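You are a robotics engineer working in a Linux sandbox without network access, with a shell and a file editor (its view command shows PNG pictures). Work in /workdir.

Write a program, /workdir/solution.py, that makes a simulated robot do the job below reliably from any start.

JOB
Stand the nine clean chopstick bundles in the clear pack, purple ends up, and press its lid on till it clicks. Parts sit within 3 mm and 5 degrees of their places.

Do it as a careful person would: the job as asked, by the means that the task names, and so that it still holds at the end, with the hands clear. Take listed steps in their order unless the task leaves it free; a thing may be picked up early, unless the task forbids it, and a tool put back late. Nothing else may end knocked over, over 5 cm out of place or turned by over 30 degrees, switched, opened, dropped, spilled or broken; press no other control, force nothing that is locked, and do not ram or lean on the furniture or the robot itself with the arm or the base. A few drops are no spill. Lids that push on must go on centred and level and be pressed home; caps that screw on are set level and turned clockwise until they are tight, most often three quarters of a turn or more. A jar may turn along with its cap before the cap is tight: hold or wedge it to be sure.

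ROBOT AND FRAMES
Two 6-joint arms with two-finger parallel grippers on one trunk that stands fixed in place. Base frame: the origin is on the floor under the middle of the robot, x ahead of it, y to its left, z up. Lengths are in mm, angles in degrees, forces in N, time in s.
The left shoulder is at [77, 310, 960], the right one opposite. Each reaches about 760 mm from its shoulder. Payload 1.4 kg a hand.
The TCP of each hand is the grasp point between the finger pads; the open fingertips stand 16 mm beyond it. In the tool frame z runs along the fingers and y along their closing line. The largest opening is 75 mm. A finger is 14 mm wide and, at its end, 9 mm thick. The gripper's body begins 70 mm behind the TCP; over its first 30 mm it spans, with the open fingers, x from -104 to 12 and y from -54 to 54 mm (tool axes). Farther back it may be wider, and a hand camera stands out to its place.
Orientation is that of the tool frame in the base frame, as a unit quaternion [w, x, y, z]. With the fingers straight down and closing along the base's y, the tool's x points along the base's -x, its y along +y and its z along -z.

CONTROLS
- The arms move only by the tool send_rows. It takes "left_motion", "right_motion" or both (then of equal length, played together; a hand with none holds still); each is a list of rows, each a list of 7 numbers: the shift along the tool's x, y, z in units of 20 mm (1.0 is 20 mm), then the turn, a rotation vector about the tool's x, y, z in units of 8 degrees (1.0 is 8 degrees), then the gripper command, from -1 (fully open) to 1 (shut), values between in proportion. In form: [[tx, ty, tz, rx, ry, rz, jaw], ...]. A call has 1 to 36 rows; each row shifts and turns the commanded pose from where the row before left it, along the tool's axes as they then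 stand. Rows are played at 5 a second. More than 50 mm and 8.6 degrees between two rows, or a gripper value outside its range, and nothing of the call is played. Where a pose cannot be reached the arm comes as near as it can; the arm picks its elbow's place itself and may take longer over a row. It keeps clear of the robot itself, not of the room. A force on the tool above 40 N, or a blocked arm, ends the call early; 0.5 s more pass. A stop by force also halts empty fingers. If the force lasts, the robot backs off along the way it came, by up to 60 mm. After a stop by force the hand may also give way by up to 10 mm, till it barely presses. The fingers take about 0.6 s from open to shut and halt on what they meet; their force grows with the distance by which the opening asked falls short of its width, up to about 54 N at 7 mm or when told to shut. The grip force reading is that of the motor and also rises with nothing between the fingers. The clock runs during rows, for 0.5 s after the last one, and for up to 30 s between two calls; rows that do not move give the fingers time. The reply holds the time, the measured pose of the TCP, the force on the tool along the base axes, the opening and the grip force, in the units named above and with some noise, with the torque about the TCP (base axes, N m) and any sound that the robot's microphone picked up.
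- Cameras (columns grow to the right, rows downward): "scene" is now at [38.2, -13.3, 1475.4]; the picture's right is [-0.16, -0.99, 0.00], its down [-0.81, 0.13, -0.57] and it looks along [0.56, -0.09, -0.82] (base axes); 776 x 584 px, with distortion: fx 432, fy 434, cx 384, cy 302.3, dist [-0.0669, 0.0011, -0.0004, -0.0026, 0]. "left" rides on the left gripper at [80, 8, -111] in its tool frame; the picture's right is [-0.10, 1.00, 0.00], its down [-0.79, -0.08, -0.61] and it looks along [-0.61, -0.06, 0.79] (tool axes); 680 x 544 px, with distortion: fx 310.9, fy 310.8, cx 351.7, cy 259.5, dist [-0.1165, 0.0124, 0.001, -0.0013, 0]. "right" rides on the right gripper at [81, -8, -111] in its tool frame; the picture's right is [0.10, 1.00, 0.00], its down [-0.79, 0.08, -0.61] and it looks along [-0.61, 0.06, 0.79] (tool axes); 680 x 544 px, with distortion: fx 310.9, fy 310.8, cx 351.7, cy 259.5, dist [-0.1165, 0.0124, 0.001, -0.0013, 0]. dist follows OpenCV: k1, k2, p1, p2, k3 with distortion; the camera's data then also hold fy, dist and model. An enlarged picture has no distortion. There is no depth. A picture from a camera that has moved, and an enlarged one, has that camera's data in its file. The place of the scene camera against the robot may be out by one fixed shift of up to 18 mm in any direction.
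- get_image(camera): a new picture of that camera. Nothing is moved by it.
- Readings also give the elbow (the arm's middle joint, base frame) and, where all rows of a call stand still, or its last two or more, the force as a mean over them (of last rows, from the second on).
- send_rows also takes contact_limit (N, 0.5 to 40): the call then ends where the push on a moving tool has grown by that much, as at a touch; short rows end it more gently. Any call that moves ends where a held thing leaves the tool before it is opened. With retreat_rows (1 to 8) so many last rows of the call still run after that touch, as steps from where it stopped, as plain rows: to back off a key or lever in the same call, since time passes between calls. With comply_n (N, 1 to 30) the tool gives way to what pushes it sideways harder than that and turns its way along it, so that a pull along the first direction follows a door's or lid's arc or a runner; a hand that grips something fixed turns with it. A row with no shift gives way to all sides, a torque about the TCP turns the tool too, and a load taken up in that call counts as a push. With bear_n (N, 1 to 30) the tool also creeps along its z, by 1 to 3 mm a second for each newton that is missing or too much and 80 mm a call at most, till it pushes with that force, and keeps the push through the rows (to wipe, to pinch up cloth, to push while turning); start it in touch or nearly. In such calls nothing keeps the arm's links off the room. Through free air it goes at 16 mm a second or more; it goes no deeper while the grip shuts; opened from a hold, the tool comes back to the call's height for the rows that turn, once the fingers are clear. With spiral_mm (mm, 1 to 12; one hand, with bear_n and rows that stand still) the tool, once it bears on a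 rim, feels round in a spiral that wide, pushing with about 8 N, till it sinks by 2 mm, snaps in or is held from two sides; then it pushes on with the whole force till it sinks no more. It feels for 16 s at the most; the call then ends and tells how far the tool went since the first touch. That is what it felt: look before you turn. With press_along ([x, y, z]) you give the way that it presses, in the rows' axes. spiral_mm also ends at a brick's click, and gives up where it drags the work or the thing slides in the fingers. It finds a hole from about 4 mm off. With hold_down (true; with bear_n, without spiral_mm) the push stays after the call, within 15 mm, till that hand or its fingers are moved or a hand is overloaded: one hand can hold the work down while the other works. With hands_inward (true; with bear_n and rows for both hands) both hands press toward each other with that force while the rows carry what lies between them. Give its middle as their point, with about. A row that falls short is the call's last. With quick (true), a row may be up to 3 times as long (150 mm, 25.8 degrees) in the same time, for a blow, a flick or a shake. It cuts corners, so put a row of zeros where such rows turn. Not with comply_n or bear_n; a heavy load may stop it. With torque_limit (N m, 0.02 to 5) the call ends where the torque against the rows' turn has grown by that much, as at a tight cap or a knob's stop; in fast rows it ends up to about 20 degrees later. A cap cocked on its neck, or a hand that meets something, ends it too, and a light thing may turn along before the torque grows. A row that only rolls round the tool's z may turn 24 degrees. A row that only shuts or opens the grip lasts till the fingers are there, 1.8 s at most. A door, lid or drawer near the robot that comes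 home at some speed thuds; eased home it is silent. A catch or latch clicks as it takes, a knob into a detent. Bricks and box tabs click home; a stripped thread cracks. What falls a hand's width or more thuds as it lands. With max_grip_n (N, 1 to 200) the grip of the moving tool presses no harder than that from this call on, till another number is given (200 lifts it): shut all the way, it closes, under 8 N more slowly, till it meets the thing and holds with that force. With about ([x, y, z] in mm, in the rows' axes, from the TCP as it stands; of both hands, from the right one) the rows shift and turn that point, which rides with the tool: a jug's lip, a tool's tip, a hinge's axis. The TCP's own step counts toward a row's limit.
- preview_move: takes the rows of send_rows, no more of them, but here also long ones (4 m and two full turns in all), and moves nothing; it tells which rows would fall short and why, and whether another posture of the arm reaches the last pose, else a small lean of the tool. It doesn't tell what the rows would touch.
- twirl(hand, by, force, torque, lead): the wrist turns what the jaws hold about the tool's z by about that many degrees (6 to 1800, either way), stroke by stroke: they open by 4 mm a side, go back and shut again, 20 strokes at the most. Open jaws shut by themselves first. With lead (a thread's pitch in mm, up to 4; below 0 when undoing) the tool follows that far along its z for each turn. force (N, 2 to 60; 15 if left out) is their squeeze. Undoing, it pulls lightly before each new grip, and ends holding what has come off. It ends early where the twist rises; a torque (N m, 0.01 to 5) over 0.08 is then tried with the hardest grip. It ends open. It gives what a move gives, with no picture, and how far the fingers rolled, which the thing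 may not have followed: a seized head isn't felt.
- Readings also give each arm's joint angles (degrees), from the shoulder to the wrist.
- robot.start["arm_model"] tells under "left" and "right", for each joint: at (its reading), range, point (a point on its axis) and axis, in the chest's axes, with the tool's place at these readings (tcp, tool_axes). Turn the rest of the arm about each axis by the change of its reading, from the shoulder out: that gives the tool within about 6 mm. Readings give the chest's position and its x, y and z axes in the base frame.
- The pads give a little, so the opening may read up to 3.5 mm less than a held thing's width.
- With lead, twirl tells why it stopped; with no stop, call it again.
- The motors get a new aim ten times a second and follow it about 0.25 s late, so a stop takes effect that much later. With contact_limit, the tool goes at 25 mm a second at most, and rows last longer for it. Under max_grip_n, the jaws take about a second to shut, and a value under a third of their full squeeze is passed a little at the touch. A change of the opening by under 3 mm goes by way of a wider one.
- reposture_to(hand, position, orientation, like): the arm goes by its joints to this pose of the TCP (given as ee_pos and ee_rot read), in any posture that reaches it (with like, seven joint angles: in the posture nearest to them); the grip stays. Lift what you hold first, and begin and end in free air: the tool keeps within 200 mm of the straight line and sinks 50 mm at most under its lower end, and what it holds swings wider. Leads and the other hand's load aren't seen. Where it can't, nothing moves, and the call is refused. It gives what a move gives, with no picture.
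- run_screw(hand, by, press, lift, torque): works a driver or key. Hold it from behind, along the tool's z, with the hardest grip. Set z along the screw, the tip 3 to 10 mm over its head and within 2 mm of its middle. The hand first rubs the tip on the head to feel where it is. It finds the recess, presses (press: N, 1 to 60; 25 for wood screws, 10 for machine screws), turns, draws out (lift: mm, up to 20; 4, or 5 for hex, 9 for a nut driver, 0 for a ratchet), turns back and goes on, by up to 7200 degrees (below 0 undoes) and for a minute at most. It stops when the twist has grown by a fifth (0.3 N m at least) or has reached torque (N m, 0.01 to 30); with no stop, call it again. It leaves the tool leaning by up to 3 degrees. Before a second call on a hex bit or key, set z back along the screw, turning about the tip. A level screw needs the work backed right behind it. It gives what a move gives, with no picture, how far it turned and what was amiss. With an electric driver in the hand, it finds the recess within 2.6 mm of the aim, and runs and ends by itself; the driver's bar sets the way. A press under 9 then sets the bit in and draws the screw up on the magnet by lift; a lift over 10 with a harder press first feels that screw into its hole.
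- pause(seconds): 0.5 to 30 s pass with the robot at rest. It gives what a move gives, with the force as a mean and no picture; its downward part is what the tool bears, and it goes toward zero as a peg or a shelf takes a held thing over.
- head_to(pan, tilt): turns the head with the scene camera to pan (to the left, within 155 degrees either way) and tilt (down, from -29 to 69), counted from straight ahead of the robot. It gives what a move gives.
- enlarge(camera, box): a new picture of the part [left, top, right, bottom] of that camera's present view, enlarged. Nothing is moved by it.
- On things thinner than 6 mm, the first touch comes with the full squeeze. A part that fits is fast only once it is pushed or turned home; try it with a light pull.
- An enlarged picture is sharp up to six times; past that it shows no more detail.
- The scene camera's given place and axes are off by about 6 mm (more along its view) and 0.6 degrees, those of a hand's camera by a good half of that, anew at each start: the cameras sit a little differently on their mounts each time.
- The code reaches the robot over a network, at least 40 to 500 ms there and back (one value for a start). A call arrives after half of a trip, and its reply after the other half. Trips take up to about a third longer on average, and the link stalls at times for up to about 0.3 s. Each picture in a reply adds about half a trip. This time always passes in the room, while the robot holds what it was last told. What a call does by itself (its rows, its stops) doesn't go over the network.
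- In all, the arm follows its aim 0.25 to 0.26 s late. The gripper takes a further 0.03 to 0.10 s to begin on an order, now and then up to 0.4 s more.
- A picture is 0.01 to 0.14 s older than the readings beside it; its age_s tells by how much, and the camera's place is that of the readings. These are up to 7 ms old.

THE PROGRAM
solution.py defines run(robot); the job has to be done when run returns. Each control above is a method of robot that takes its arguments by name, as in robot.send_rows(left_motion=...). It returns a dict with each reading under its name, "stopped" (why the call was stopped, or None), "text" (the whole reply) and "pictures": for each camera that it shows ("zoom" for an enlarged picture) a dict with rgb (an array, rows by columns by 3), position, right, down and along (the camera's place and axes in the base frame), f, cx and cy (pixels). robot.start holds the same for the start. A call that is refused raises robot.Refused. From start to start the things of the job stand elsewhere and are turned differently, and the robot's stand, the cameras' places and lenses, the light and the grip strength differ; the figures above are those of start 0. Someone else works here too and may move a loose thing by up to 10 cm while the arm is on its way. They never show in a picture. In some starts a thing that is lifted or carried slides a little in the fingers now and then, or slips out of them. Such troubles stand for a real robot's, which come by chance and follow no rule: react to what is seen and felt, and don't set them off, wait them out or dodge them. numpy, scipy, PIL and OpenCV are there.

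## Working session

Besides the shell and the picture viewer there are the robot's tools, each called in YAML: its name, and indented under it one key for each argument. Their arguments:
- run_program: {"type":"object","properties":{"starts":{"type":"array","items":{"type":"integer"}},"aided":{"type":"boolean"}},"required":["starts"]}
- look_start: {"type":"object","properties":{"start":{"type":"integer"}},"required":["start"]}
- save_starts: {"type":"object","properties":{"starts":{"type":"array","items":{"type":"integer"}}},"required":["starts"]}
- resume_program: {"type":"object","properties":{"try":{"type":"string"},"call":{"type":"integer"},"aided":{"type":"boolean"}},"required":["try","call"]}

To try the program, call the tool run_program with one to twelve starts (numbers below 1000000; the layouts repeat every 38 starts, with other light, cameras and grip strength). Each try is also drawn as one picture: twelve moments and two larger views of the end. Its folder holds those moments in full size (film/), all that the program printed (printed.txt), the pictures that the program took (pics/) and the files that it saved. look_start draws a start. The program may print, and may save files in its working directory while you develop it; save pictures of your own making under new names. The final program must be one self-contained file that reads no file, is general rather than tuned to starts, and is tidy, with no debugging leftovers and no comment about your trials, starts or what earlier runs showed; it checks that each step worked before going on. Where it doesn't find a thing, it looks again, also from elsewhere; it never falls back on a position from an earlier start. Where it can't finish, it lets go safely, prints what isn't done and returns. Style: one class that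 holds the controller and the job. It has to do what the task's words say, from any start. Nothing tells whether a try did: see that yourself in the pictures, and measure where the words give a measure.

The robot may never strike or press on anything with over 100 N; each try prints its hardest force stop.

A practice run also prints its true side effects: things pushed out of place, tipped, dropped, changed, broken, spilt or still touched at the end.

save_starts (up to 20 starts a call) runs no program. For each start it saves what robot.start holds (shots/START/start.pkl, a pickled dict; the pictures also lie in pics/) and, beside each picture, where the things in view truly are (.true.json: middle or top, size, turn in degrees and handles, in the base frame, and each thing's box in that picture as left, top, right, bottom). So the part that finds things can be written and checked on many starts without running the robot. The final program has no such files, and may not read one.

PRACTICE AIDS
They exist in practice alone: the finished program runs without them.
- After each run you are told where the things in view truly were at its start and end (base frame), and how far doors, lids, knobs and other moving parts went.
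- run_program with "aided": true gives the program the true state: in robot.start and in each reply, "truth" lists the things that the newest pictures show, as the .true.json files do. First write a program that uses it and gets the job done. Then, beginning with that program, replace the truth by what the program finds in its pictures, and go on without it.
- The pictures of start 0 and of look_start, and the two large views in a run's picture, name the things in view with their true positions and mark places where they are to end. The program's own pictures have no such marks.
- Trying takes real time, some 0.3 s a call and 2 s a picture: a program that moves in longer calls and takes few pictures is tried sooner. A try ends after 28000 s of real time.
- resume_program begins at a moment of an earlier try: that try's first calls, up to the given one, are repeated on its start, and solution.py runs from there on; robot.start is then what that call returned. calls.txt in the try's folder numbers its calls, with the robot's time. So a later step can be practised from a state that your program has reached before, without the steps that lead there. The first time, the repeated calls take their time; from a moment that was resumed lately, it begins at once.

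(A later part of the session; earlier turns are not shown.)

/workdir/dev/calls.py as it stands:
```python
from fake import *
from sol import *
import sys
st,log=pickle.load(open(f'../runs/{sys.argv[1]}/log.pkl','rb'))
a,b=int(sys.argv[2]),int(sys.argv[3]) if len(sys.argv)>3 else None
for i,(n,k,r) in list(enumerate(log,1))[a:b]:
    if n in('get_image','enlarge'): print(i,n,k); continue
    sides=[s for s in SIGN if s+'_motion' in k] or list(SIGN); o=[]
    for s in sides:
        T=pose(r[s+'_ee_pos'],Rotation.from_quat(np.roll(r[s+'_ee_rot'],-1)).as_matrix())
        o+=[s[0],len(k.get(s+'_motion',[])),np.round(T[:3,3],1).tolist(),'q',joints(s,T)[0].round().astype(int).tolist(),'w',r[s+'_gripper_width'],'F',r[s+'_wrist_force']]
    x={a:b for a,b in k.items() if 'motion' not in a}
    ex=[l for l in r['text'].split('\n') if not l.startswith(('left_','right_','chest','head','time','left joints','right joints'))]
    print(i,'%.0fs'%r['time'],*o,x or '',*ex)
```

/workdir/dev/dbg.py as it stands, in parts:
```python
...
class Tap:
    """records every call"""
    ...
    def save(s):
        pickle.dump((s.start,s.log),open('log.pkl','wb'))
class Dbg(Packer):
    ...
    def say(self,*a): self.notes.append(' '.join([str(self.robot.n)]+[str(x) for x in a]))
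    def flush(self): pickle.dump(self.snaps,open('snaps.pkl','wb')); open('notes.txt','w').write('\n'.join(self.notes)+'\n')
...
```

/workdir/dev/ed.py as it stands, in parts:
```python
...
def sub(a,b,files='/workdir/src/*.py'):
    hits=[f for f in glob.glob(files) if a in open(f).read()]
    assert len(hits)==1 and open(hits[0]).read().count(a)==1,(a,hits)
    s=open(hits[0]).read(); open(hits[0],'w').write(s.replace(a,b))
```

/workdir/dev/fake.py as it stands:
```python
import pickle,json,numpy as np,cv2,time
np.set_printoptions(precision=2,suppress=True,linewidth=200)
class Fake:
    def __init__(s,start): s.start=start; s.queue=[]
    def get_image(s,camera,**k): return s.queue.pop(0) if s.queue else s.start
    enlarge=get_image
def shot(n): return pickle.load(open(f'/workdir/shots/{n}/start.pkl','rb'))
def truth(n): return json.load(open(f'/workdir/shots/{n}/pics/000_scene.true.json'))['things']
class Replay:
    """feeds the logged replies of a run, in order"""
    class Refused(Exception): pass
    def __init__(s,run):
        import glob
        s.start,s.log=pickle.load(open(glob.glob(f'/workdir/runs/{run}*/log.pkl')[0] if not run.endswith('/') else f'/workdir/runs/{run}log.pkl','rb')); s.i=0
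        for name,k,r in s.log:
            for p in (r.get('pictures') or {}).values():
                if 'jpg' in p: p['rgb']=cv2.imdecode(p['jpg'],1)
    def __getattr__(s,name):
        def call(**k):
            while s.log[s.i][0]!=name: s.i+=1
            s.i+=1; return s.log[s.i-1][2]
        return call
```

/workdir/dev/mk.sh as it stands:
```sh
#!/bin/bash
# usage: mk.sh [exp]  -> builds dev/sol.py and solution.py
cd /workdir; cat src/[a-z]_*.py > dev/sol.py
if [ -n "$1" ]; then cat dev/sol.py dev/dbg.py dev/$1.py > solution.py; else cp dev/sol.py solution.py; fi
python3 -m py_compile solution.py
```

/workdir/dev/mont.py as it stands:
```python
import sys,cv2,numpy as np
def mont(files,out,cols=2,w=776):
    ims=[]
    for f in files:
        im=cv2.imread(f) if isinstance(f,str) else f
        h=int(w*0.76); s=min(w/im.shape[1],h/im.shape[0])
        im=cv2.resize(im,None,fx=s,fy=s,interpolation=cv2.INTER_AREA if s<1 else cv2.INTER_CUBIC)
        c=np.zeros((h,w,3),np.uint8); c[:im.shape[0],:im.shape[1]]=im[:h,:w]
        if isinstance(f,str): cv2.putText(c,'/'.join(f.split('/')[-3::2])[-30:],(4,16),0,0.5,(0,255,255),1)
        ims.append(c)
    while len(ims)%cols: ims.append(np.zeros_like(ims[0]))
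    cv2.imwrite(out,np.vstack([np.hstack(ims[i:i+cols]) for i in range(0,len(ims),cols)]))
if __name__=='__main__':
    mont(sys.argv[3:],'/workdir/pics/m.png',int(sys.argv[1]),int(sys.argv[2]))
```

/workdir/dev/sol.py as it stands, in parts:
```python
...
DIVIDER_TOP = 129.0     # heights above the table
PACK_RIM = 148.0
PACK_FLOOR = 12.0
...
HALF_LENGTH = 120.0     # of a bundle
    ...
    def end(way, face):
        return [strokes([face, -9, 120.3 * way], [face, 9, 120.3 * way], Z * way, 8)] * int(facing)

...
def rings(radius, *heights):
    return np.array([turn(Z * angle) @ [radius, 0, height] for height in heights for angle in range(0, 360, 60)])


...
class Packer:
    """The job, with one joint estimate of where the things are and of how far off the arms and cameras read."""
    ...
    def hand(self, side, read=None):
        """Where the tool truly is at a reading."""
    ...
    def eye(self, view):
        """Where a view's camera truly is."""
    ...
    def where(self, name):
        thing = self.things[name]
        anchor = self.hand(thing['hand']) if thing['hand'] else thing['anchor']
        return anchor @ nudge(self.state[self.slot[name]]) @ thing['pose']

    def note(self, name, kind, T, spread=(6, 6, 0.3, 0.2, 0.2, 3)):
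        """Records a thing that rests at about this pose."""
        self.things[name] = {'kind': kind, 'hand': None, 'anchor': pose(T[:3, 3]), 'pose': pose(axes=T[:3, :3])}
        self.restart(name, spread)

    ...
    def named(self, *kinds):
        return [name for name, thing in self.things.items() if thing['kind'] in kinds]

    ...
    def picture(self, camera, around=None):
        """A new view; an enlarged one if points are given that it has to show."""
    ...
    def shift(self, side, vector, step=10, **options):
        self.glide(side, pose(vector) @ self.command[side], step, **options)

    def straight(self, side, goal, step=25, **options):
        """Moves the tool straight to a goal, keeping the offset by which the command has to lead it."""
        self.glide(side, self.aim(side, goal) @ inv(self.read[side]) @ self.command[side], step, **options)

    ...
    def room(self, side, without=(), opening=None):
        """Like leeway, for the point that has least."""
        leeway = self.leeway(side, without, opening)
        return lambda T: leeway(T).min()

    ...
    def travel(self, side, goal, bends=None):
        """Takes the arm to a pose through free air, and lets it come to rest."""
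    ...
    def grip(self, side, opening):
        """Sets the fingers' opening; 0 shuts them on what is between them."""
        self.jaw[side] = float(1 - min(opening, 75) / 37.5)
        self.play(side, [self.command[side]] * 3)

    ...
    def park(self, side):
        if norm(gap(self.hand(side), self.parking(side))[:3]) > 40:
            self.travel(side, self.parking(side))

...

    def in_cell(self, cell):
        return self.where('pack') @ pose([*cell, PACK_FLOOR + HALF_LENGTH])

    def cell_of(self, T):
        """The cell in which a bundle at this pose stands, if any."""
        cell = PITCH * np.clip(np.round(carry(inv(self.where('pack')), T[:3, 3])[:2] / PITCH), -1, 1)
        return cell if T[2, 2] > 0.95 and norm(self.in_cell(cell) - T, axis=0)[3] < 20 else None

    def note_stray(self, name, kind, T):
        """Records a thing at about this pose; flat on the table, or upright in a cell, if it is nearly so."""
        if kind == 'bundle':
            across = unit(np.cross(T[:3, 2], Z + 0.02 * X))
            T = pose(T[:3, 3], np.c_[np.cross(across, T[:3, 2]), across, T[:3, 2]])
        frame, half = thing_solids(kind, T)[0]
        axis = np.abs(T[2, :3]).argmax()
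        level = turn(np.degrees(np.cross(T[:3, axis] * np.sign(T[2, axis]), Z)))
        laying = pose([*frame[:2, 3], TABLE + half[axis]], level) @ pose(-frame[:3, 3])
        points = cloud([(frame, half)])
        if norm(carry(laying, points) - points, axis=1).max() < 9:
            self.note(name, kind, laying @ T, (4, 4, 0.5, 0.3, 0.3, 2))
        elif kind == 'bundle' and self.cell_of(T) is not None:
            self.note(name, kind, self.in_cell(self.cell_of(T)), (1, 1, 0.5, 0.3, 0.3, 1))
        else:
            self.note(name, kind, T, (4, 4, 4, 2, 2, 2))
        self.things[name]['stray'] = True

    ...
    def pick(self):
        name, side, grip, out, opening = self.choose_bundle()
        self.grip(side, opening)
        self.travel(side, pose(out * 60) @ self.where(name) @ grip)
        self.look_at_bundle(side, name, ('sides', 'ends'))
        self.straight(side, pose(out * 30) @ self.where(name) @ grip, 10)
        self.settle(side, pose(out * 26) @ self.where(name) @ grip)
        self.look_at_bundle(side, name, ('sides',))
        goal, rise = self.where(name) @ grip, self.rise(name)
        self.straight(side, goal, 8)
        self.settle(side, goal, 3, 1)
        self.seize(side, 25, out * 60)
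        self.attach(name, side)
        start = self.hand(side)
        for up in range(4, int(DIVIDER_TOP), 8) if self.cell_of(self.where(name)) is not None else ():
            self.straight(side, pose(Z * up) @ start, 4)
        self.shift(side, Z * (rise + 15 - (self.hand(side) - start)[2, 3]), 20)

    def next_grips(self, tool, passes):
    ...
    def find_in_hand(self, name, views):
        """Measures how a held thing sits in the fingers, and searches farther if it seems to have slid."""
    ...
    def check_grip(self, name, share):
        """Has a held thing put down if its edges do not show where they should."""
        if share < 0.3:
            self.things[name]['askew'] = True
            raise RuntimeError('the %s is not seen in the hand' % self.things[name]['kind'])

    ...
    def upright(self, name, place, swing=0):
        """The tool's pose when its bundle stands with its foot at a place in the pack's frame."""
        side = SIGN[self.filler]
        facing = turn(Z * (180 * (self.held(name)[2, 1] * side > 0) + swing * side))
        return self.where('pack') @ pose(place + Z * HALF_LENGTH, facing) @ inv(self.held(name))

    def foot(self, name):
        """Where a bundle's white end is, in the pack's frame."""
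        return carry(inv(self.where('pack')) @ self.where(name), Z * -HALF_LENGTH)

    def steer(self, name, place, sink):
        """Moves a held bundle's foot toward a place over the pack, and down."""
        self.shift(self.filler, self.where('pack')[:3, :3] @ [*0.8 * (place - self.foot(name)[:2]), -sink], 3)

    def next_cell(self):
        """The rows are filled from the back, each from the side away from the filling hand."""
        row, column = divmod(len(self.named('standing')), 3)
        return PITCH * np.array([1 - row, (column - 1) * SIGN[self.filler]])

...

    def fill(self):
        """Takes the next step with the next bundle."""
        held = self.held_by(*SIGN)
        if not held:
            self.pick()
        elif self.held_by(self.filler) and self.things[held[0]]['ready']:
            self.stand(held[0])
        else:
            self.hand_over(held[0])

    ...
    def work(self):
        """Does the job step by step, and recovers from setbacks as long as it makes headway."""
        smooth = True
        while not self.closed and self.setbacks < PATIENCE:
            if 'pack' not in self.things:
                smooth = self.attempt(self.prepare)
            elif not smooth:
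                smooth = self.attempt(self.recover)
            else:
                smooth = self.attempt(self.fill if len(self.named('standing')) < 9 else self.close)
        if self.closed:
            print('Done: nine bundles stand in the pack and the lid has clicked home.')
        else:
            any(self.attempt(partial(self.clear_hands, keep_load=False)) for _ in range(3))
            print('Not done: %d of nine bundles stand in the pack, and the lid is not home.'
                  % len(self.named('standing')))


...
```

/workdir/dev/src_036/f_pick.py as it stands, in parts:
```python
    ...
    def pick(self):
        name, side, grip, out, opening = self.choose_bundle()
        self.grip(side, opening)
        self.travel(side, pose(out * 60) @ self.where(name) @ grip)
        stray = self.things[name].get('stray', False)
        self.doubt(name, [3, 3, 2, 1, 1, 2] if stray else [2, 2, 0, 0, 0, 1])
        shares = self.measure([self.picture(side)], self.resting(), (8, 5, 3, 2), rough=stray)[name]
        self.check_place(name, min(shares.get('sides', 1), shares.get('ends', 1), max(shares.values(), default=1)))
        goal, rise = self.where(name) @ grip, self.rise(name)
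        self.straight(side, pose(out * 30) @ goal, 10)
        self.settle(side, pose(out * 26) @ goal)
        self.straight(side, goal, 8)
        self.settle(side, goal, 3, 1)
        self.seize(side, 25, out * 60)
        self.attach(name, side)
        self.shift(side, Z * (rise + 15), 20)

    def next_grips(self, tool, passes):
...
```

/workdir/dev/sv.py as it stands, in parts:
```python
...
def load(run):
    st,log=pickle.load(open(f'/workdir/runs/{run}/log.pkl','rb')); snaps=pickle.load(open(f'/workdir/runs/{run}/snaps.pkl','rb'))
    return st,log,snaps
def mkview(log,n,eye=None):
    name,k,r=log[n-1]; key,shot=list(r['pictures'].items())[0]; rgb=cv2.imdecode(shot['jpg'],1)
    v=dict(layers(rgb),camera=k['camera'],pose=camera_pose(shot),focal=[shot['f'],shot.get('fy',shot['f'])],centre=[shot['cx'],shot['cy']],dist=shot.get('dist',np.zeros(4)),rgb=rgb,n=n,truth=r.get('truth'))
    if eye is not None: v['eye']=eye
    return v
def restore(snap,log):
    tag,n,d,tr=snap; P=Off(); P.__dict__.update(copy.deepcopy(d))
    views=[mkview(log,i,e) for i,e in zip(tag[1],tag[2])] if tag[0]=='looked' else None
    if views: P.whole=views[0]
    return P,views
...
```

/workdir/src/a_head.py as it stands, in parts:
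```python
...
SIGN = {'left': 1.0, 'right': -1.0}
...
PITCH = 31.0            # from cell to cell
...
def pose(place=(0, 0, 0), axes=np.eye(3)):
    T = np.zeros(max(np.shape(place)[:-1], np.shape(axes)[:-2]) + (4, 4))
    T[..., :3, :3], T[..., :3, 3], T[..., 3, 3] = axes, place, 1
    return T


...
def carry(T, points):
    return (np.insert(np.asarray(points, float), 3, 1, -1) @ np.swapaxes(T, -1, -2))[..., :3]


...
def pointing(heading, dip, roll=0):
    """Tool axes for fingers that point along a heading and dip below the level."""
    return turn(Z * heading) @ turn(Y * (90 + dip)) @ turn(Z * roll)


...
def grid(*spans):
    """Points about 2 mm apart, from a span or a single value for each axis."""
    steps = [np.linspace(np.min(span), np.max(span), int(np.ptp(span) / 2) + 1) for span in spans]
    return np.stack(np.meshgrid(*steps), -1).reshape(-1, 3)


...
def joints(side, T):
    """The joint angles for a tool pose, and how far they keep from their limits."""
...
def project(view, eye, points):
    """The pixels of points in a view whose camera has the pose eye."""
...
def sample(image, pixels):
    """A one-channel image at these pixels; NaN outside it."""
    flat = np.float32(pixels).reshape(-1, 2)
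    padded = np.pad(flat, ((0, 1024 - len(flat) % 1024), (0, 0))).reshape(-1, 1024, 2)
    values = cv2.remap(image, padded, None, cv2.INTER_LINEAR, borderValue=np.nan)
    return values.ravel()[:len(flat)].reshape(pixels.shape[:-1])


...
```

```bash
cd /workdir/dev; export OMP_NUM_THREADS=1 OPENBLAS_NUM_THREADS=1; cat > cc2.py <<'E'
import pickle,numpy as np,warnings
warnings.simplefilter('ignore')
o=pickle.load(open('cc.pkl','rb'))
def sc(e):
    return np.nanmedian(e['tall'])-max(np.nanmedian(e['body']),0)
for name,f in (('just stood',lambda e:e['c']==e['k']-1),('next',lambda e:e['c']==e['k']),('later',lambda e:e['c']>e['k'])):
    L=[e for e in o if f(e) and np.isfinite(e['tall']).mean()>0.9 and np.isfinite(e['body']).mean()>0.5]; v=np.array([sc(e) for e in L])
    print(name,len(v),np.percentile(v,[0,1,5,50,95,99,100]).round(2))
    if name!='just stood': print([(e['run'][-6:],e['n'],e['k'],e['c'],round(float(x),2)) for e,x in zip(L,v) if x>0.2])
E
python3 cc2.py; cat > cc3.py <<'E'
from sv import *
import warnings; warnings.simplefilter('ignore')
ims=[]
for s,n in ((251,245),(252,263),(254,271),(255,222),(257,473),(258,110),(259,345),(261,179)):
    st,log,snaps=load('039_start%d'%s); sn=[x for x in snaps if x[1]<=n][-1]; P,_=restore(sn,log); f=P.filler
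    v=mkview(log,n); eye=P.eye(v); pack=P.where('pack'); r=[]; im=v['rgb'][...,::-1].copy()
    for c in range(9):
        row,col=divmod(c,3); T=pack@pose([PITCH*(1-row),PITCH*(col-1)*SIGN[f],132])
        px=[project(v,eye,carry(T,grid(-12,(-7,7),sp))) for sp in((85,115),(56,70))]
        b,w=(np.nanmedian(sample(v['purple'],p)) for p in px); r.append(b-max(w,0))
        if c>=len(P.named('standing')): cv2.polylines(im,[cv2.convexHull(np.int32(px[0]))],True,(0,255,0),1)
    print(s,f,len(P.named('standing')),np.round(r,2)); ims.append(im)
from mont import mont
mont(ims,'/workdir/pics/m.png',4,440)
E
python3 cc3.py
```

```text
just stood 261 [0.46 0.48 0.49 0.54 0.59 0.61 0.62]
next 232 [-0.34 -0.11 -0.1  -0.01  0.03  0.05  0.06]
[]
later 737 [-0.45 -0.3  -0.1  -0.01  0.09  0.14  0.3 ]
[('art164', 66, 1, 3, 0.3), ('art247', 127, 2, 8, 0.26)]
251 right 3 [ 0.55  0.55 -0.09  0.   -0.06  0.52 -0.1  -0.    0.01]
252 left 3 [ 0.52  0.46  0.57 -0.02 -0.44 -0.   -0.1   0.52  0.03]
254 left 3 [ 0.51  0.53  0.12 -0.02 -0.   -0.17 -0.1   0.07  0.56]
255 left 3 [ 0.64 -0.04  0.5  -0.11  0.6   0.01 -0.1  -0.03 -0.1 ]
257 left 6 [-0.15 -0.16 -0.03  0.57  0.57 -0.12 -0.1  -0.1   0.54]
258 left 0 [-0.1  -0.41 -0.1  -0.1   0.53 -0.1  -0.1  -0.01 -0.1 ]
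259 left 3 [ 0.51  0.52  0.42  0.   -0.01 -0.25  0.04  0.05  0.56]
261 left 2 [-0.1   0.52 -0.16 -0.1  -0.    0.54 -0.1  -0.1   0.  ]
```

View /workdir/pics/m.png

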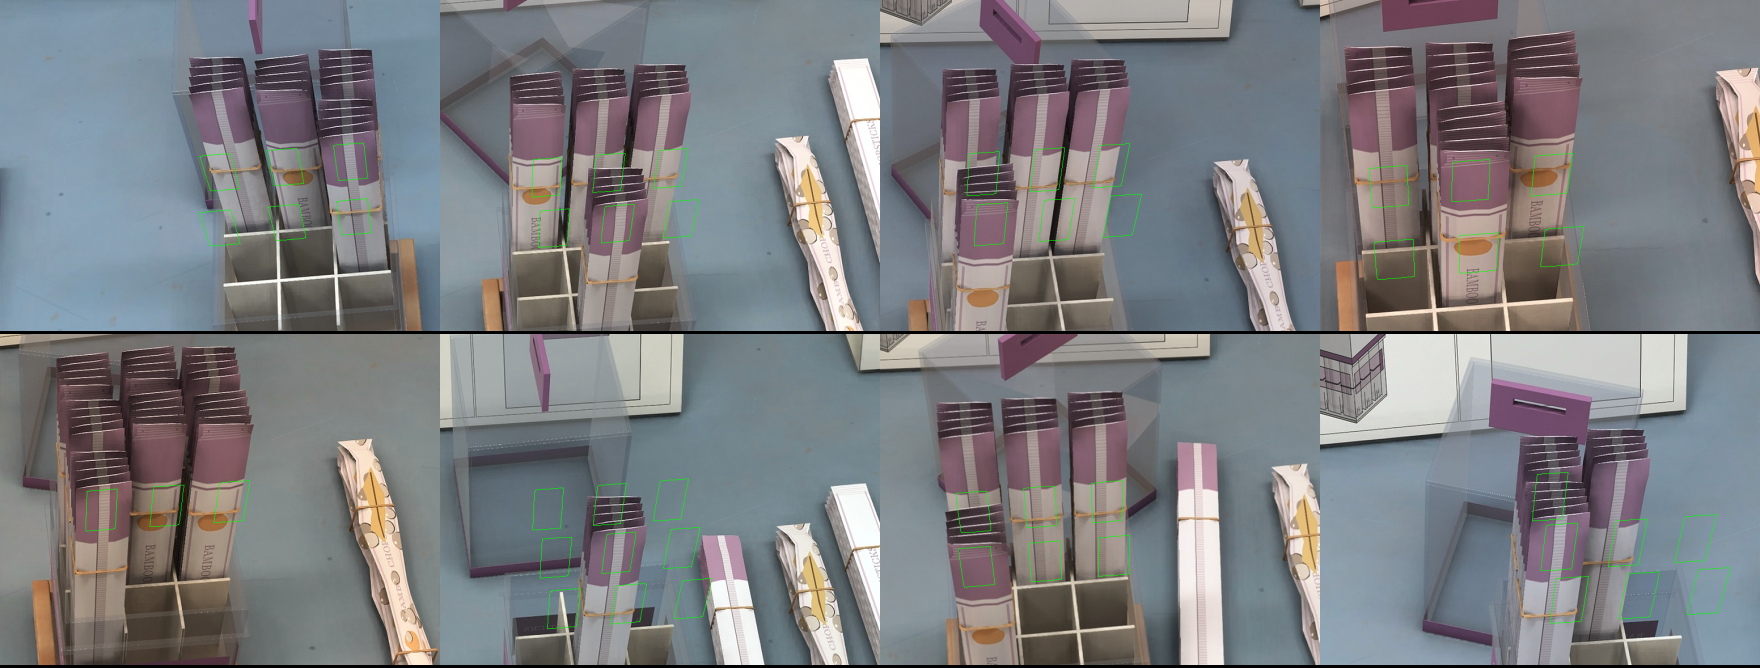

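```bash
cd /workdir/dev; export OMP_NUM_THREADS=1 OPENBLAS_NUM_THREADS=1; grep -n "INJECT\|>>>" ../runs/039_start261/notes.txt | head; python3 calls.py 039_start261 56 84 | cut -c1-130
```

```text
22:58 INJECT wrong cell 0 [-31.  62.]
34:129 INJECT bundle 3 -70
38:134 >>> Setback: the bundle has slid in the fingers.
46:179 >>> Setback: the bundle does not stand in its cell.
61:208 >>> Setback: the bundle is not where it was.
104:461 >>> Setback: the bundle does not go into its cell.
105:465 >>> Setback: the left arm finds no free way.
106:469 >>> Setback: the left arm finds no free way.
124:518 >>> Setback: the bundle is not seen in the hand.
141:563 INJECT late bundle 1 -25
57 192s r 3 [492.4, -73.3, 1095.8] q [7, 47, 47, 75, 74, 61] w 54.9 F [-2.3, 1.5, -0.9] 
58 197s r 20 [244.5, -476.4, 1027.5] q [-44, -8, 101, 71, 2, -5] w 54.9 F [0.4, -0.5, 1.7] 
59 201s l 15 [517.0, -56.3, 1130.2] q [-24, 30, 73, -6, -58, 2] w 23.8 F [-1.5, 0.7, 0.4] 
60 enlarge {'camera': 'scene', 'box': [271, 82, 498, 253]}
61 get_image {'camera': 'left'}
62 207s l 3 [490.5, -53.1, 1121.3] q [-25, 25, 80, -4, -57, 7] w 23.8 F [2.9, -1.3, -0.8] 
63 209s l 5 [483.0, -103.9, 1132.1] q [-30, 33, 65, 3, -60, 8] w 23.8 F [-1.1, 1.6, -0.1] 
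64 210s l 4 [487.9, -111.5, 1127.3] q [-30, 35, 62, 3, -59, 8] w 23.8 F [-0.7, 0.1, 0.6] 
65 212s l 2 [488.2, -113.2, 1125.2] q [-30, 36, 62, 3, -60, 8] w 23.8 F [-0.9, -0.3, -0.5] 
66 213s l 2 [488.9, -113.5, 1123.0] q [-30, 36, 63, 2, -60, 8] w 23.8 F [0.4, -0.4, 0.3] 
67 214s l 2 [488.6, -113.5, 1114.3] q [-30, 36, 65, 1, -60, 8] w 23.8 F [-0.3, 0.7, 0.2] 
68 215s l 2 [490.1, -114.2, 1111.7] q [-30, 36, 65, 0, -60, 8] w 23.8 F [-0.4, -0.1, 0.2] 
69 216s l 2 [489.5, -113.9, 1102.5] q [-30, 36, 67, -2, -60, 8] w 23.8 F [0.8, -0.6, -0.2] 
70 218s l 2 [489.6, -113.7, 1098.2] q [-30, 36, 68, -3, -60, 8] w 23.8 F [1.8, -1.0, 0.7] 
71 219s l 2 [490.3, -112.9, 1094.0] q [-30, 36, 69, -4, -60, 8] w 23.8 F [0.1, 0.3, 0.1] 
72 220s l 2 [489.6, -112.3, 1086.8] q [-30, 36, 70, -5, -60, 9] w 23.8 F [-0.5, 0.0, 0.8] 
73 223s l 9 [489.9, -112.8, 1065.5] q [-30, 36, 75, -10, -60, 8] w 23.8 F [-0.4, 0.5, -0.2] 
74 225s l 7 [489.9, -113.9, 1013.7] q [-30, 40, 81, -19, -60, 8] w 23.8 F [1.5, 0.0, -0.1] 
75 227s l 6 [490.6, -113.1, 998.6] q [-30, 41, 83, -22, -60, 8] w 23.8 F [0.4, 0.0, -0.6] 
76 229s l 3 [490.7, -113.1, 998.3] q [-30, 41, 83, -22, -60, 8] w 45.1 F [-0.6, 1.0, 0.5] 
77 230s l 3 [493.3, -84.0, 1027.9] q [-27, 36, 83, -15, -63, 10] w 45.1 F [0.7, -1.2, -0.4] 
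78 236s l 25 [255.4, 469.9, 1024.5] q [41, -8, 101, 70, -2, 6] w 45.1 F [0.5, 0.4, -0.6] 
79 enlarge {'camera': 'scene', 'box': [395, 157, 525, 254]}
80 239s r 3 [243.0, -477.7, 1027.0] q [-44, -9, 101, 71, 2, -6] w 37.9 F [0.5, 0.1, 0.3] 
81 244s r 18 [609.8, -264.6, 816.0] q [4, 49, 76, 21, -5, 9] w 37.9 F [-1.4, -0.6, 0.3] 
82 get_image {'camera': 'right'}
83 247s r 4 [615.1, -261.4, 783.0] q [5, 54, 76, 17, -5, 9] w 37.9 F [-0.3, -0.5, 1.0] 
84 248s r 1 [613.6, -260.7, 776.4] q [5, 54, 77, 15, -5, 9] w 37.9 F [0.8, -0.6, 0.5] 
```

```bash
cd /workdir/dev; export OMP_NUM_THREADS=1 OPENBLAS_NUM_THREADS=1; cat > cc4.py <<'E'
from sv import *
import warnings; warnings.simplefilter('ignore')
ims=[]
for run,n in (('039_start261',79),('030_start164',66),('036_start247',127)):
    import glob
    run=glob.glob('/workdir/runs/03*_'+run.split('_')[1]+'/snaps.pkl')[0].split('/')[-2]
    st,log,snaps=load(run); sn=[x for x in snaps if x[1]<=n][-1]; P,_=restore(sn,log); f=P.filler
    v=mkview(log,n); eye=P.eye(v); pack=P.where('pack'); r=[]; im=v['rgb'][...,::-1].copy()
    for c in range(9):
        row,col=divmod(c,3); T=pack@pose([PITCH*(1-row),PITCH*(col-1)*SIGN[f],132])
        px=[project(v,eye,carry(T,grid(-12,(-7,7),sp))) for sp in((85,115),(56,70))]
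        b,w=(np.nanmedian(sample(v['purple'],p)) for p in px); r.append(b-max(w,0))
        cv2.polylines(im,[cv2.convexHull(np.int32(px[0]))],True,(0,255,0),1)
    print(run,f,len(P.named('standing')),np.round(r,2)); ims.append(im)
from mont import mont
mont(ims,'/workdir/pics/m.png',3,560)
E
python3 cc4.py
```

```text
039_start261 left 0 [ 0.41 -0.1  -0.32  0.   -0.1   0.52 -0.01 -0.1  -0.04]
031_start164 left 0 [ 0.52 -0.01  0.01  0.3   0.01 -0.09 -0.07  0.07  0.17]
036_start247 left 0 [ 0.51  0.55 -0.08 -0.01 -0.02 -0.41 -0.03  0.06  0.26]
```

View /workdir/pics/m.png

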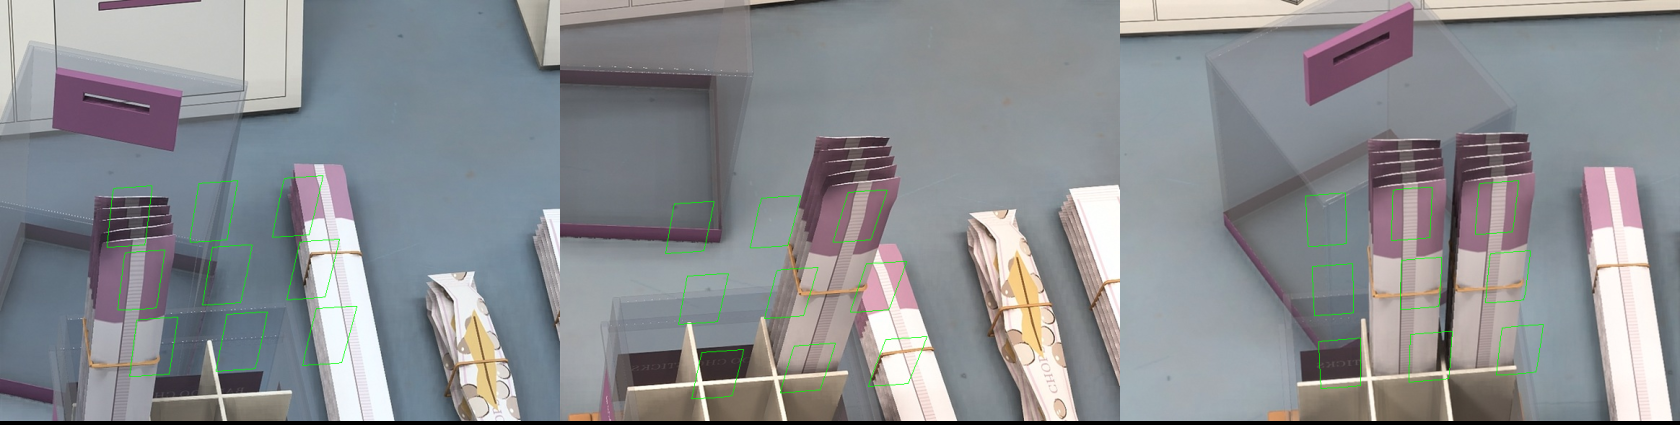

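```bash
cd /workdir/dev; export OMP_NUM_THREADS=1 OPENBLAS_NUM_THREADS=1; cat > cc2.py <<'E'
import pickle,numpy as np,warnings
warnings.simplefilter('ignore')
o=pickle.load(open('cc.pkl','rb'))
m=np.nanmedian
for nm,sc in (('top',lambda e:m(e['top'])),('mean top',lambda e:np.nanmean(e['top'])),('min',lambda e:min(m(e['tall']),m(e['top']))-max(m(e['body']),0)),('min2',lambda e:min(m(e['tall'])-max(m(e['body']),0),m(e['top'])*1.3))):
  print(nm)
  for name,f in (('just stood',lambda e:e['c']==e['k']-1),('later',lambda e:e['c']>=e['k'])):
    L=[e for e in o if f(e) and np.isfinite(e['tall']).mean()>0.9 and np.isfinite(e['body']).mean()>0.5 and np.isfinite(e['top']).mean()>0.5]; v=np.array([sc(e) for e in L])
    print('  ',name,len(v),np.percentile(v,[0,1,5,50,95,99,100]).round(2))
E
python3 cc2.py
```

```text
top
   just stood 261 [0.25 0.27 0.31 0.43 0.52 0.54 0.56]
   later 969 [-0.1  -0.1  -0.1   0.45  0.68  0.71  0.74]
mean top
   just stood 261 [0.27 0.28 0.3  0.4  0.48 0.5  0.5 ]
   later 969 [-0.1  -0.1  -0.09  0.33  0.64  0.71  0.74]
min
   just stood 261 [0.21 0.22 0.25 0.37 0.43 0.45 0.45]
   later 969 [-0.46 -0.29 -0.1  -0.01  0.08  0.12  0.17]
min2
   just stood 261 [0.33 0.35 0.4  0.52 0.58 0.6  0.62]
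   later 969 [-0.45 -0.29 -0.13 -0.01  0.09  0.13  0.3 ]
```

```bash
cd /workdir/dev; export OMP_NUM_THREADS=1 OPENBLAS_NUM_THREADS=1; cat > e2.py <<'E'
from ed import sub
s=open('../src/e_survey.py').read()
a=s.index('    def in_cell'); b=s.index('    def note_stray')
s=s[:a]+s[b:]
open('../src/e_survey.py','w').write(s)
sub('''; flat on the table, or upright in a cell, if it is nearly so."""''','''; flat on the table if it is nearly so."""''')
sub('''        elif kind == 'bundle' and self.cell_of(T) is not None:
            self.note(name, kind, self.in_cell(self.cell_of(T)), (1, 1, 0.5, 0.3, 0.3, 1))
''','')
sub('''        start = self.hand(side)
        for up in range(4, int(DIVIDER_TOP), 8) if self.cell_of(self.where(name)) is not None else ():
            self.straight(side, pose(Z * up) @ start, 4)
        self.shift(side, Z * (rise + 15 - (self.hand(side) - start)[2, 3]), 20)
''','''        self.shift(side, Z * (rise + 15), 20)
''')
s=open('../src/g_fill.py').read()
a=s.index('    def next_cell'); b=s.index('    def fill(self)')
s=s[:a]+'''    def cell_place(self, cell):
        """The cells are numbered row by row from the back, each row from the side away from the filling hand."""
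        return PITCH * np.array([1 - cell // 3, (cell % 3 - 1) * SIGN[self.filler]])

    def in_cell(self, cell):
        return self.where('pack') @ pose([*self.cell_place(cell), PACK_FLOOR + HALF_LENGTH])

    def free_cells(self):
        return [cell for cell in range(9) if cell not in self.things]

    def count_cell(self, hidden_cell=None):
        """Counts a free cell as filled: one that others hide, or the one that shows a standing bundle's purple end."""
        def score(cell):
            band, body, top = (np.nanmedian(sample(view['purple'], project(view, eye, carry(self.in_cell(cell), part))))
                               for part in (grid(-12, (-7, 7), (85, 115)), grid(-12, (-7, 7), (56, 70)),
                                            grid((-8, 8), (-7, 7), 118)))
            return 1 if cell == hidden_cell else (band - max(body, 0)) * (top > 0.15)

        self.things.pop('expected', None)
        view = self.picture('scene', carry(self.where('pack'), rings(65, 175, 265)))
        eye = self.eye(view)
        cell = max(self.free_cells(), key=score)
        if score(cell) > 0.33:
            self.note(cell, 'standing', self.in_cell(cell))
        return cell in self.things

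    def way_in(self, cell):
        """The places by which a foot comes to a cell past the standing bundles, and the sides on which it has room."""
        side, (x, y) = SIGN[self.filler], self.cell_place(cell)
        rows = [other // 3 - cell // 3 for other in self.named('standing') if other > cell]
        free = np.array([-(1 not in rows), side * (0 not in rows)])
        way = [(-92, 92 * side), (-92, y)] if 0 in rows else [(x + 6 * free[0], 92 * side)]
        return [[*place, PACK_RIM + 26] for place in way], free

    def sink_foot(self, name, middle, offset):
        """Lowers a held bundle's foot past the rim and the dividers. Tells whether it went into the cell."""
        for _ in range(12):
            height = self.foot(name)[2]
            if height < DIVIDER_TOP + 8:
                break
            self.steer(name, middle + offset - 2.5 * np.sign(middle) * (height > PACK_RIM - 2), 5)
        self.steer(name, middle + offset, 26)
        if self.foot(name)[2] < DIVIDER_TOP - 7:
            self.straight(self.filler, self.upright(name, [*middle, 62]), 8)
        return self.foot(name)[2] < 85

    def stand(self, name):
        """Stands the bundle that the filling hand holds in the first free cell."""
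        side, cell = self.filler, self.free_cells()[0]
        middle, (way, free) = self.cell_place(cell), self.way_in(cell)
        self.travel(side, self.upright(name, [PITCH - 6, *way[0][1:]], 8))
        for offset in [(0, 0), (0, 0), (0, 3), (3, 0), (0, -3), (-3, 0), (3, 4), (-3, -4), (-3, 4), (3, -4)]:
            zoom = self.picture('scene', carry(self.where(name), [Z * -180, Z * 140]))
            shares = self.find_in_hand(name, [self.picture(side), zoom])
            self.check_grip(name, max(shares.get('body', 0), shares.get('cuff', 0)))
            for place in way[int(self.foot(name)[0] < way[0][0] + 20):]:
                self.straight(side, self.upright(name, place, 8), 15)
            self.straight(side, self.upright(name, [*middle + 5 * free, PACK_RIM + 26]), 12)
            if self.sink_foot(name, middle, np.multiply(offset, [-1, SIGN[side]])):
                break
            self.shift(side, Z * (PACK_RIM + 55 - self.foot(name)[2]))
            for place in reversed(way):
                self.straight(side, self.upright(name, place, 8), 12)
        else:
            raise RuntimeError('the bundle does not go into its cell')
        self.steer(name, middle, self.foot(name)[2] - 46)
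        self.grip(side, 45)
        del self.things[name]
        self.straight(side, pose(Z * 40) @ self.hand(side) @ pose(Z * -30))
        self.note('expected', 'expected', self.in_cell(cell))
        self.park(side)
        if not self.count_cell(cell if {cell + 3, cell + 6} & set(self.things) else None):
            raise RuntimeError('the bundle does not stand in a cell')
        self.setbacks = 0

'''+s[b:]
open('../src/g_fill.py','w').write(s)
sub('''self.fill if len(self.named('standing')) < 9 else self.close''','''self.fill if self.free_cells() else self.close''')
E
python3 e2.py; ./mk.sh; awk 'length>120' sol.py; grep -n "standing\|cell_of\|next_cell" sol.py | cut -c1-170; diff <(sed -n '/def pick(self)/,/def next_grips/p' src_036/f_pick.py) <(sed -n '/def pick(self)/,/def next_grips/p' ../src/f_pick.py)
```

```text
978:        blank(clues, purple_part(kind, T), purple=np.nan if kind in ('pack', 'standing') else 0)
1011:        count = max(len(values) + len(self.named('standing')) - 9, max(values.values(), default=0) > 0.08)
1019:        for name in self.named('pack', 'standing'):
1028:        strays = self.hunt(clues, 'bundle', 9 + self.spare - len(self.named('bundle', 'spoilt', 'standing')))
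1126:        """The other hand's grips that lead, in so many passes, to a grip on the purple end for standing the bundle."""
1307:        """Counts a free cell as filled: one that others hide, or the one that shows a standing bundle's purple end."""
1319:            self.note(cell, 'standing', self.in_cell(cell))
1323:        """The places by which a foot comes to a cell past the standing bundles, and the sides on which it has room."""
1325:        rows = [other // 3 - cell // 3 for other in self.named('standing') if other > cell]
1620:            if len(self.named('bundle', 'standing')) < 9:
1649:                  % len(self.named('standing')))
5,8c5,8
<         stray = self.things[name].get('stray', False)
<         self.doubt(name, [3, 3, 2, 1, 1, 2] if stray else [2, 2, 0, 0, 0, 1])
<         shares = self.measure([self.picture(side)], self.resting(), (8, 5, 3, 2), rough=stray)[name]
<         self.check_place(name, min(shares.get('sides', 1), shares.get('ends', 1), max(shares.values(), default=1)))
---
>         self.look_at_bundle(side, name, ('sides', 'ends'))
>         self.straight(side, pose(out * 30) @ self.where(name) @ grip, 10)
>         self.settle(side, pose(out * 26) @ self.where(name) @ grip)
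>         self.look_at_bundle(side, name, ('sides',))
10,11d9
<         self.straight(side, pose(out * 30) @ goal, 10)
<         self.settle(side, pose(out * 26) @ goal)
```

```bash
cd /workdir/dev; export OMP_NUM_THREADS=1 OPENBLAS_NUM_THREADS=1; cat > exp_s.py <<'E'

import builtins, traceback, sys
class Inj(Dbg):
    def check_slide(self,name,views): Packer.check_slide(self,name,views)
    def free_cells(self):
        c=super().free_cells()
        if sys._getframe(1).f_code.co_name=='stand' and c[0]==self.pair[0] and self.pair[1] in c:
            self.say('INJECT wrong cell',self.pair); return [self.pair[1]]
        return c
    def count_cell(self,*a):
        r=super().count_cell(*a); self.say('count',a,r,sorted(self.named('standing'))); return r
def instrument(P):
    def show(*a):
        builtins.print('[%d]'%P.robot.n,*a); P.say('>>>',*a)
        e=sys.exc_info()[1]
        if e is not None and not isinstance(e,RuntimeError): builtins.print(traceback.format_exc())
    globals()['print']=show
def run(robot):
    t=Tap(robot); P=Inj(t); instrument(P); rng=np.random.default_rng(int(abs(robot.start['left_ee_pos'][0]*robot.start['right_ee_pos'][1])))
    P.pair=[(0,1),(0,4),(1,2),(3,4),(3,5),(4,5),(4,7),(6,7),(7,8),(2,5),(3,8),(1,4)][rng.integers(12)]; print('pair',P.pair)
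    try: P.work()
    finally: P.flush(); t.save()
E
./mk.sh exp_s; cat > t1.py <<'E'
from sv import *
class R:
    def __init__(s,log,n): s.log,s.n=log,n
for s,n in ((251,245),(252,263),(254,271),(255,222),(257,473),(258,110),(259,345),(261,79)):
    st,log,snaps=load('039_start%d'%s); sn=[x for x in snaps if x[1]<=n][-1]; P,_=restore(sn,log)
    for k in P.named('standing'):
        del P.things[k]; c=int(k.split()[1]); P.note(c,'standing',P.in_cell(c))
    P.picture=lambda *a: mkview(log,n)
    r=P.count_cell(); c=P.free_cells()[0]; print(s,r,sorted(P.named('standing')),c,P.way_in(c), [ (k,P.way_in(k)) for k in P.free_cells()[1:2]])
    nm=P.named('bundle')[0]
    for k in P.free_cells():
        way,free=P.way_in(k)
        print('  %d'%k,[int(joints(P.filler,P.where('pack')@pose(np.add(p,[0,0,224]),pointing((-90+8)*SIGN[P.filler],P.tilt)))[1]) for p in way],end='')
    print()
E
python3 t1.py 2>&1 | cut -c1-220
```

```text
251 True [0, 1, 2, 5] 3 ([[-92, -92.0, 174.0], [-92, np.float64(31.0), 174.0]], array([-1., -0.])) [(4, ([[-92, -92.0, 174.0], [-92, np.float64(-0.0), 174.0]], array([-1., -0.])))]
  3 [32, 53]  4 [32, 48]  6 [27]  7 [27]  8 [27]
252 True [0, 1, 2, 7] 3 ([[np.float64(0.0), 92.0, 174.0]], array([0., 1.])) [(4, ([[np.float64(0.0), 92.0, 174.0]], array([0., 1.])))]
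  3 [29]  4 [29]  5 [29]  6 [35, 52]  8 [31]
254 True [0, 1, 2, 8] 3 ([[np.float64(0.0), 92.0, 174.0]], array([0., 1.])) [(4, ([[np.float64(0.0), 92.0, 174.0]], array([0., 1.])))]
  3 [27]  4 [27]  5 [27]  6 [32, 47]  7 [32, 44]
255 True [0, 1, 2, 4] 3 ([[-92, 92.0, 174.0], [-92, np.float64(-31.0), 174.0]], array([-1.,  0.])) [(5, ([[np.float64(-6.0), 92.0, 174.0]], array([-1.,  1.])))]
  3 [37, 46]  5 [28]  6 [31]  7 [31]  8 [31]
257 True [0, 1, 2, 3, 4, 5, 8] 6 ([[-92, 92.0, 174.0], [-92, np.float64(-31.0), 174.0]], array([-1.,  0.])) [(7, ([[-92, 92.0, 174.0], [-92, np.float64(0.0), 174.0]], array([-1.,  0.])))]
  6 [32, 47]  7 [32, 44]
258 True [4] 0 ([[np.float64(31.0), 92.0, 174.0]], array([0., 1.])) [(1, ([[np.float64(31.0), 92.0, 174.0]], array([0., 1.])))]
  0 [28]  1 [28]  2 [28]  3 [37, 53]  5 [30]  6 [32]  7 [32]  8 [32]
259 True [0, 1, 2, 8] 3 ([[np.float64(0.0), 92.0, 174.0]], array([0., 1.])) [(4, ([[np.float64(0.0), 92.0, 174.0]], array([0., 1.])))]
  3 [16]  4 [16]  5 [16]  6 [19, 41]  7 [19, 36]
261 True [5] 0 ([[np.float64(31.0), 92.0, 174.0]], array([0., 1.])) [(1, ([[np.float64(31.0), 92.0, 174.0]], array([0., 1.])))]
  0 [29]  1 [29]  2 [29]  3 [37, 50]  4 [37, 47]  6 [33]  7 [33]  8 [33]
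```

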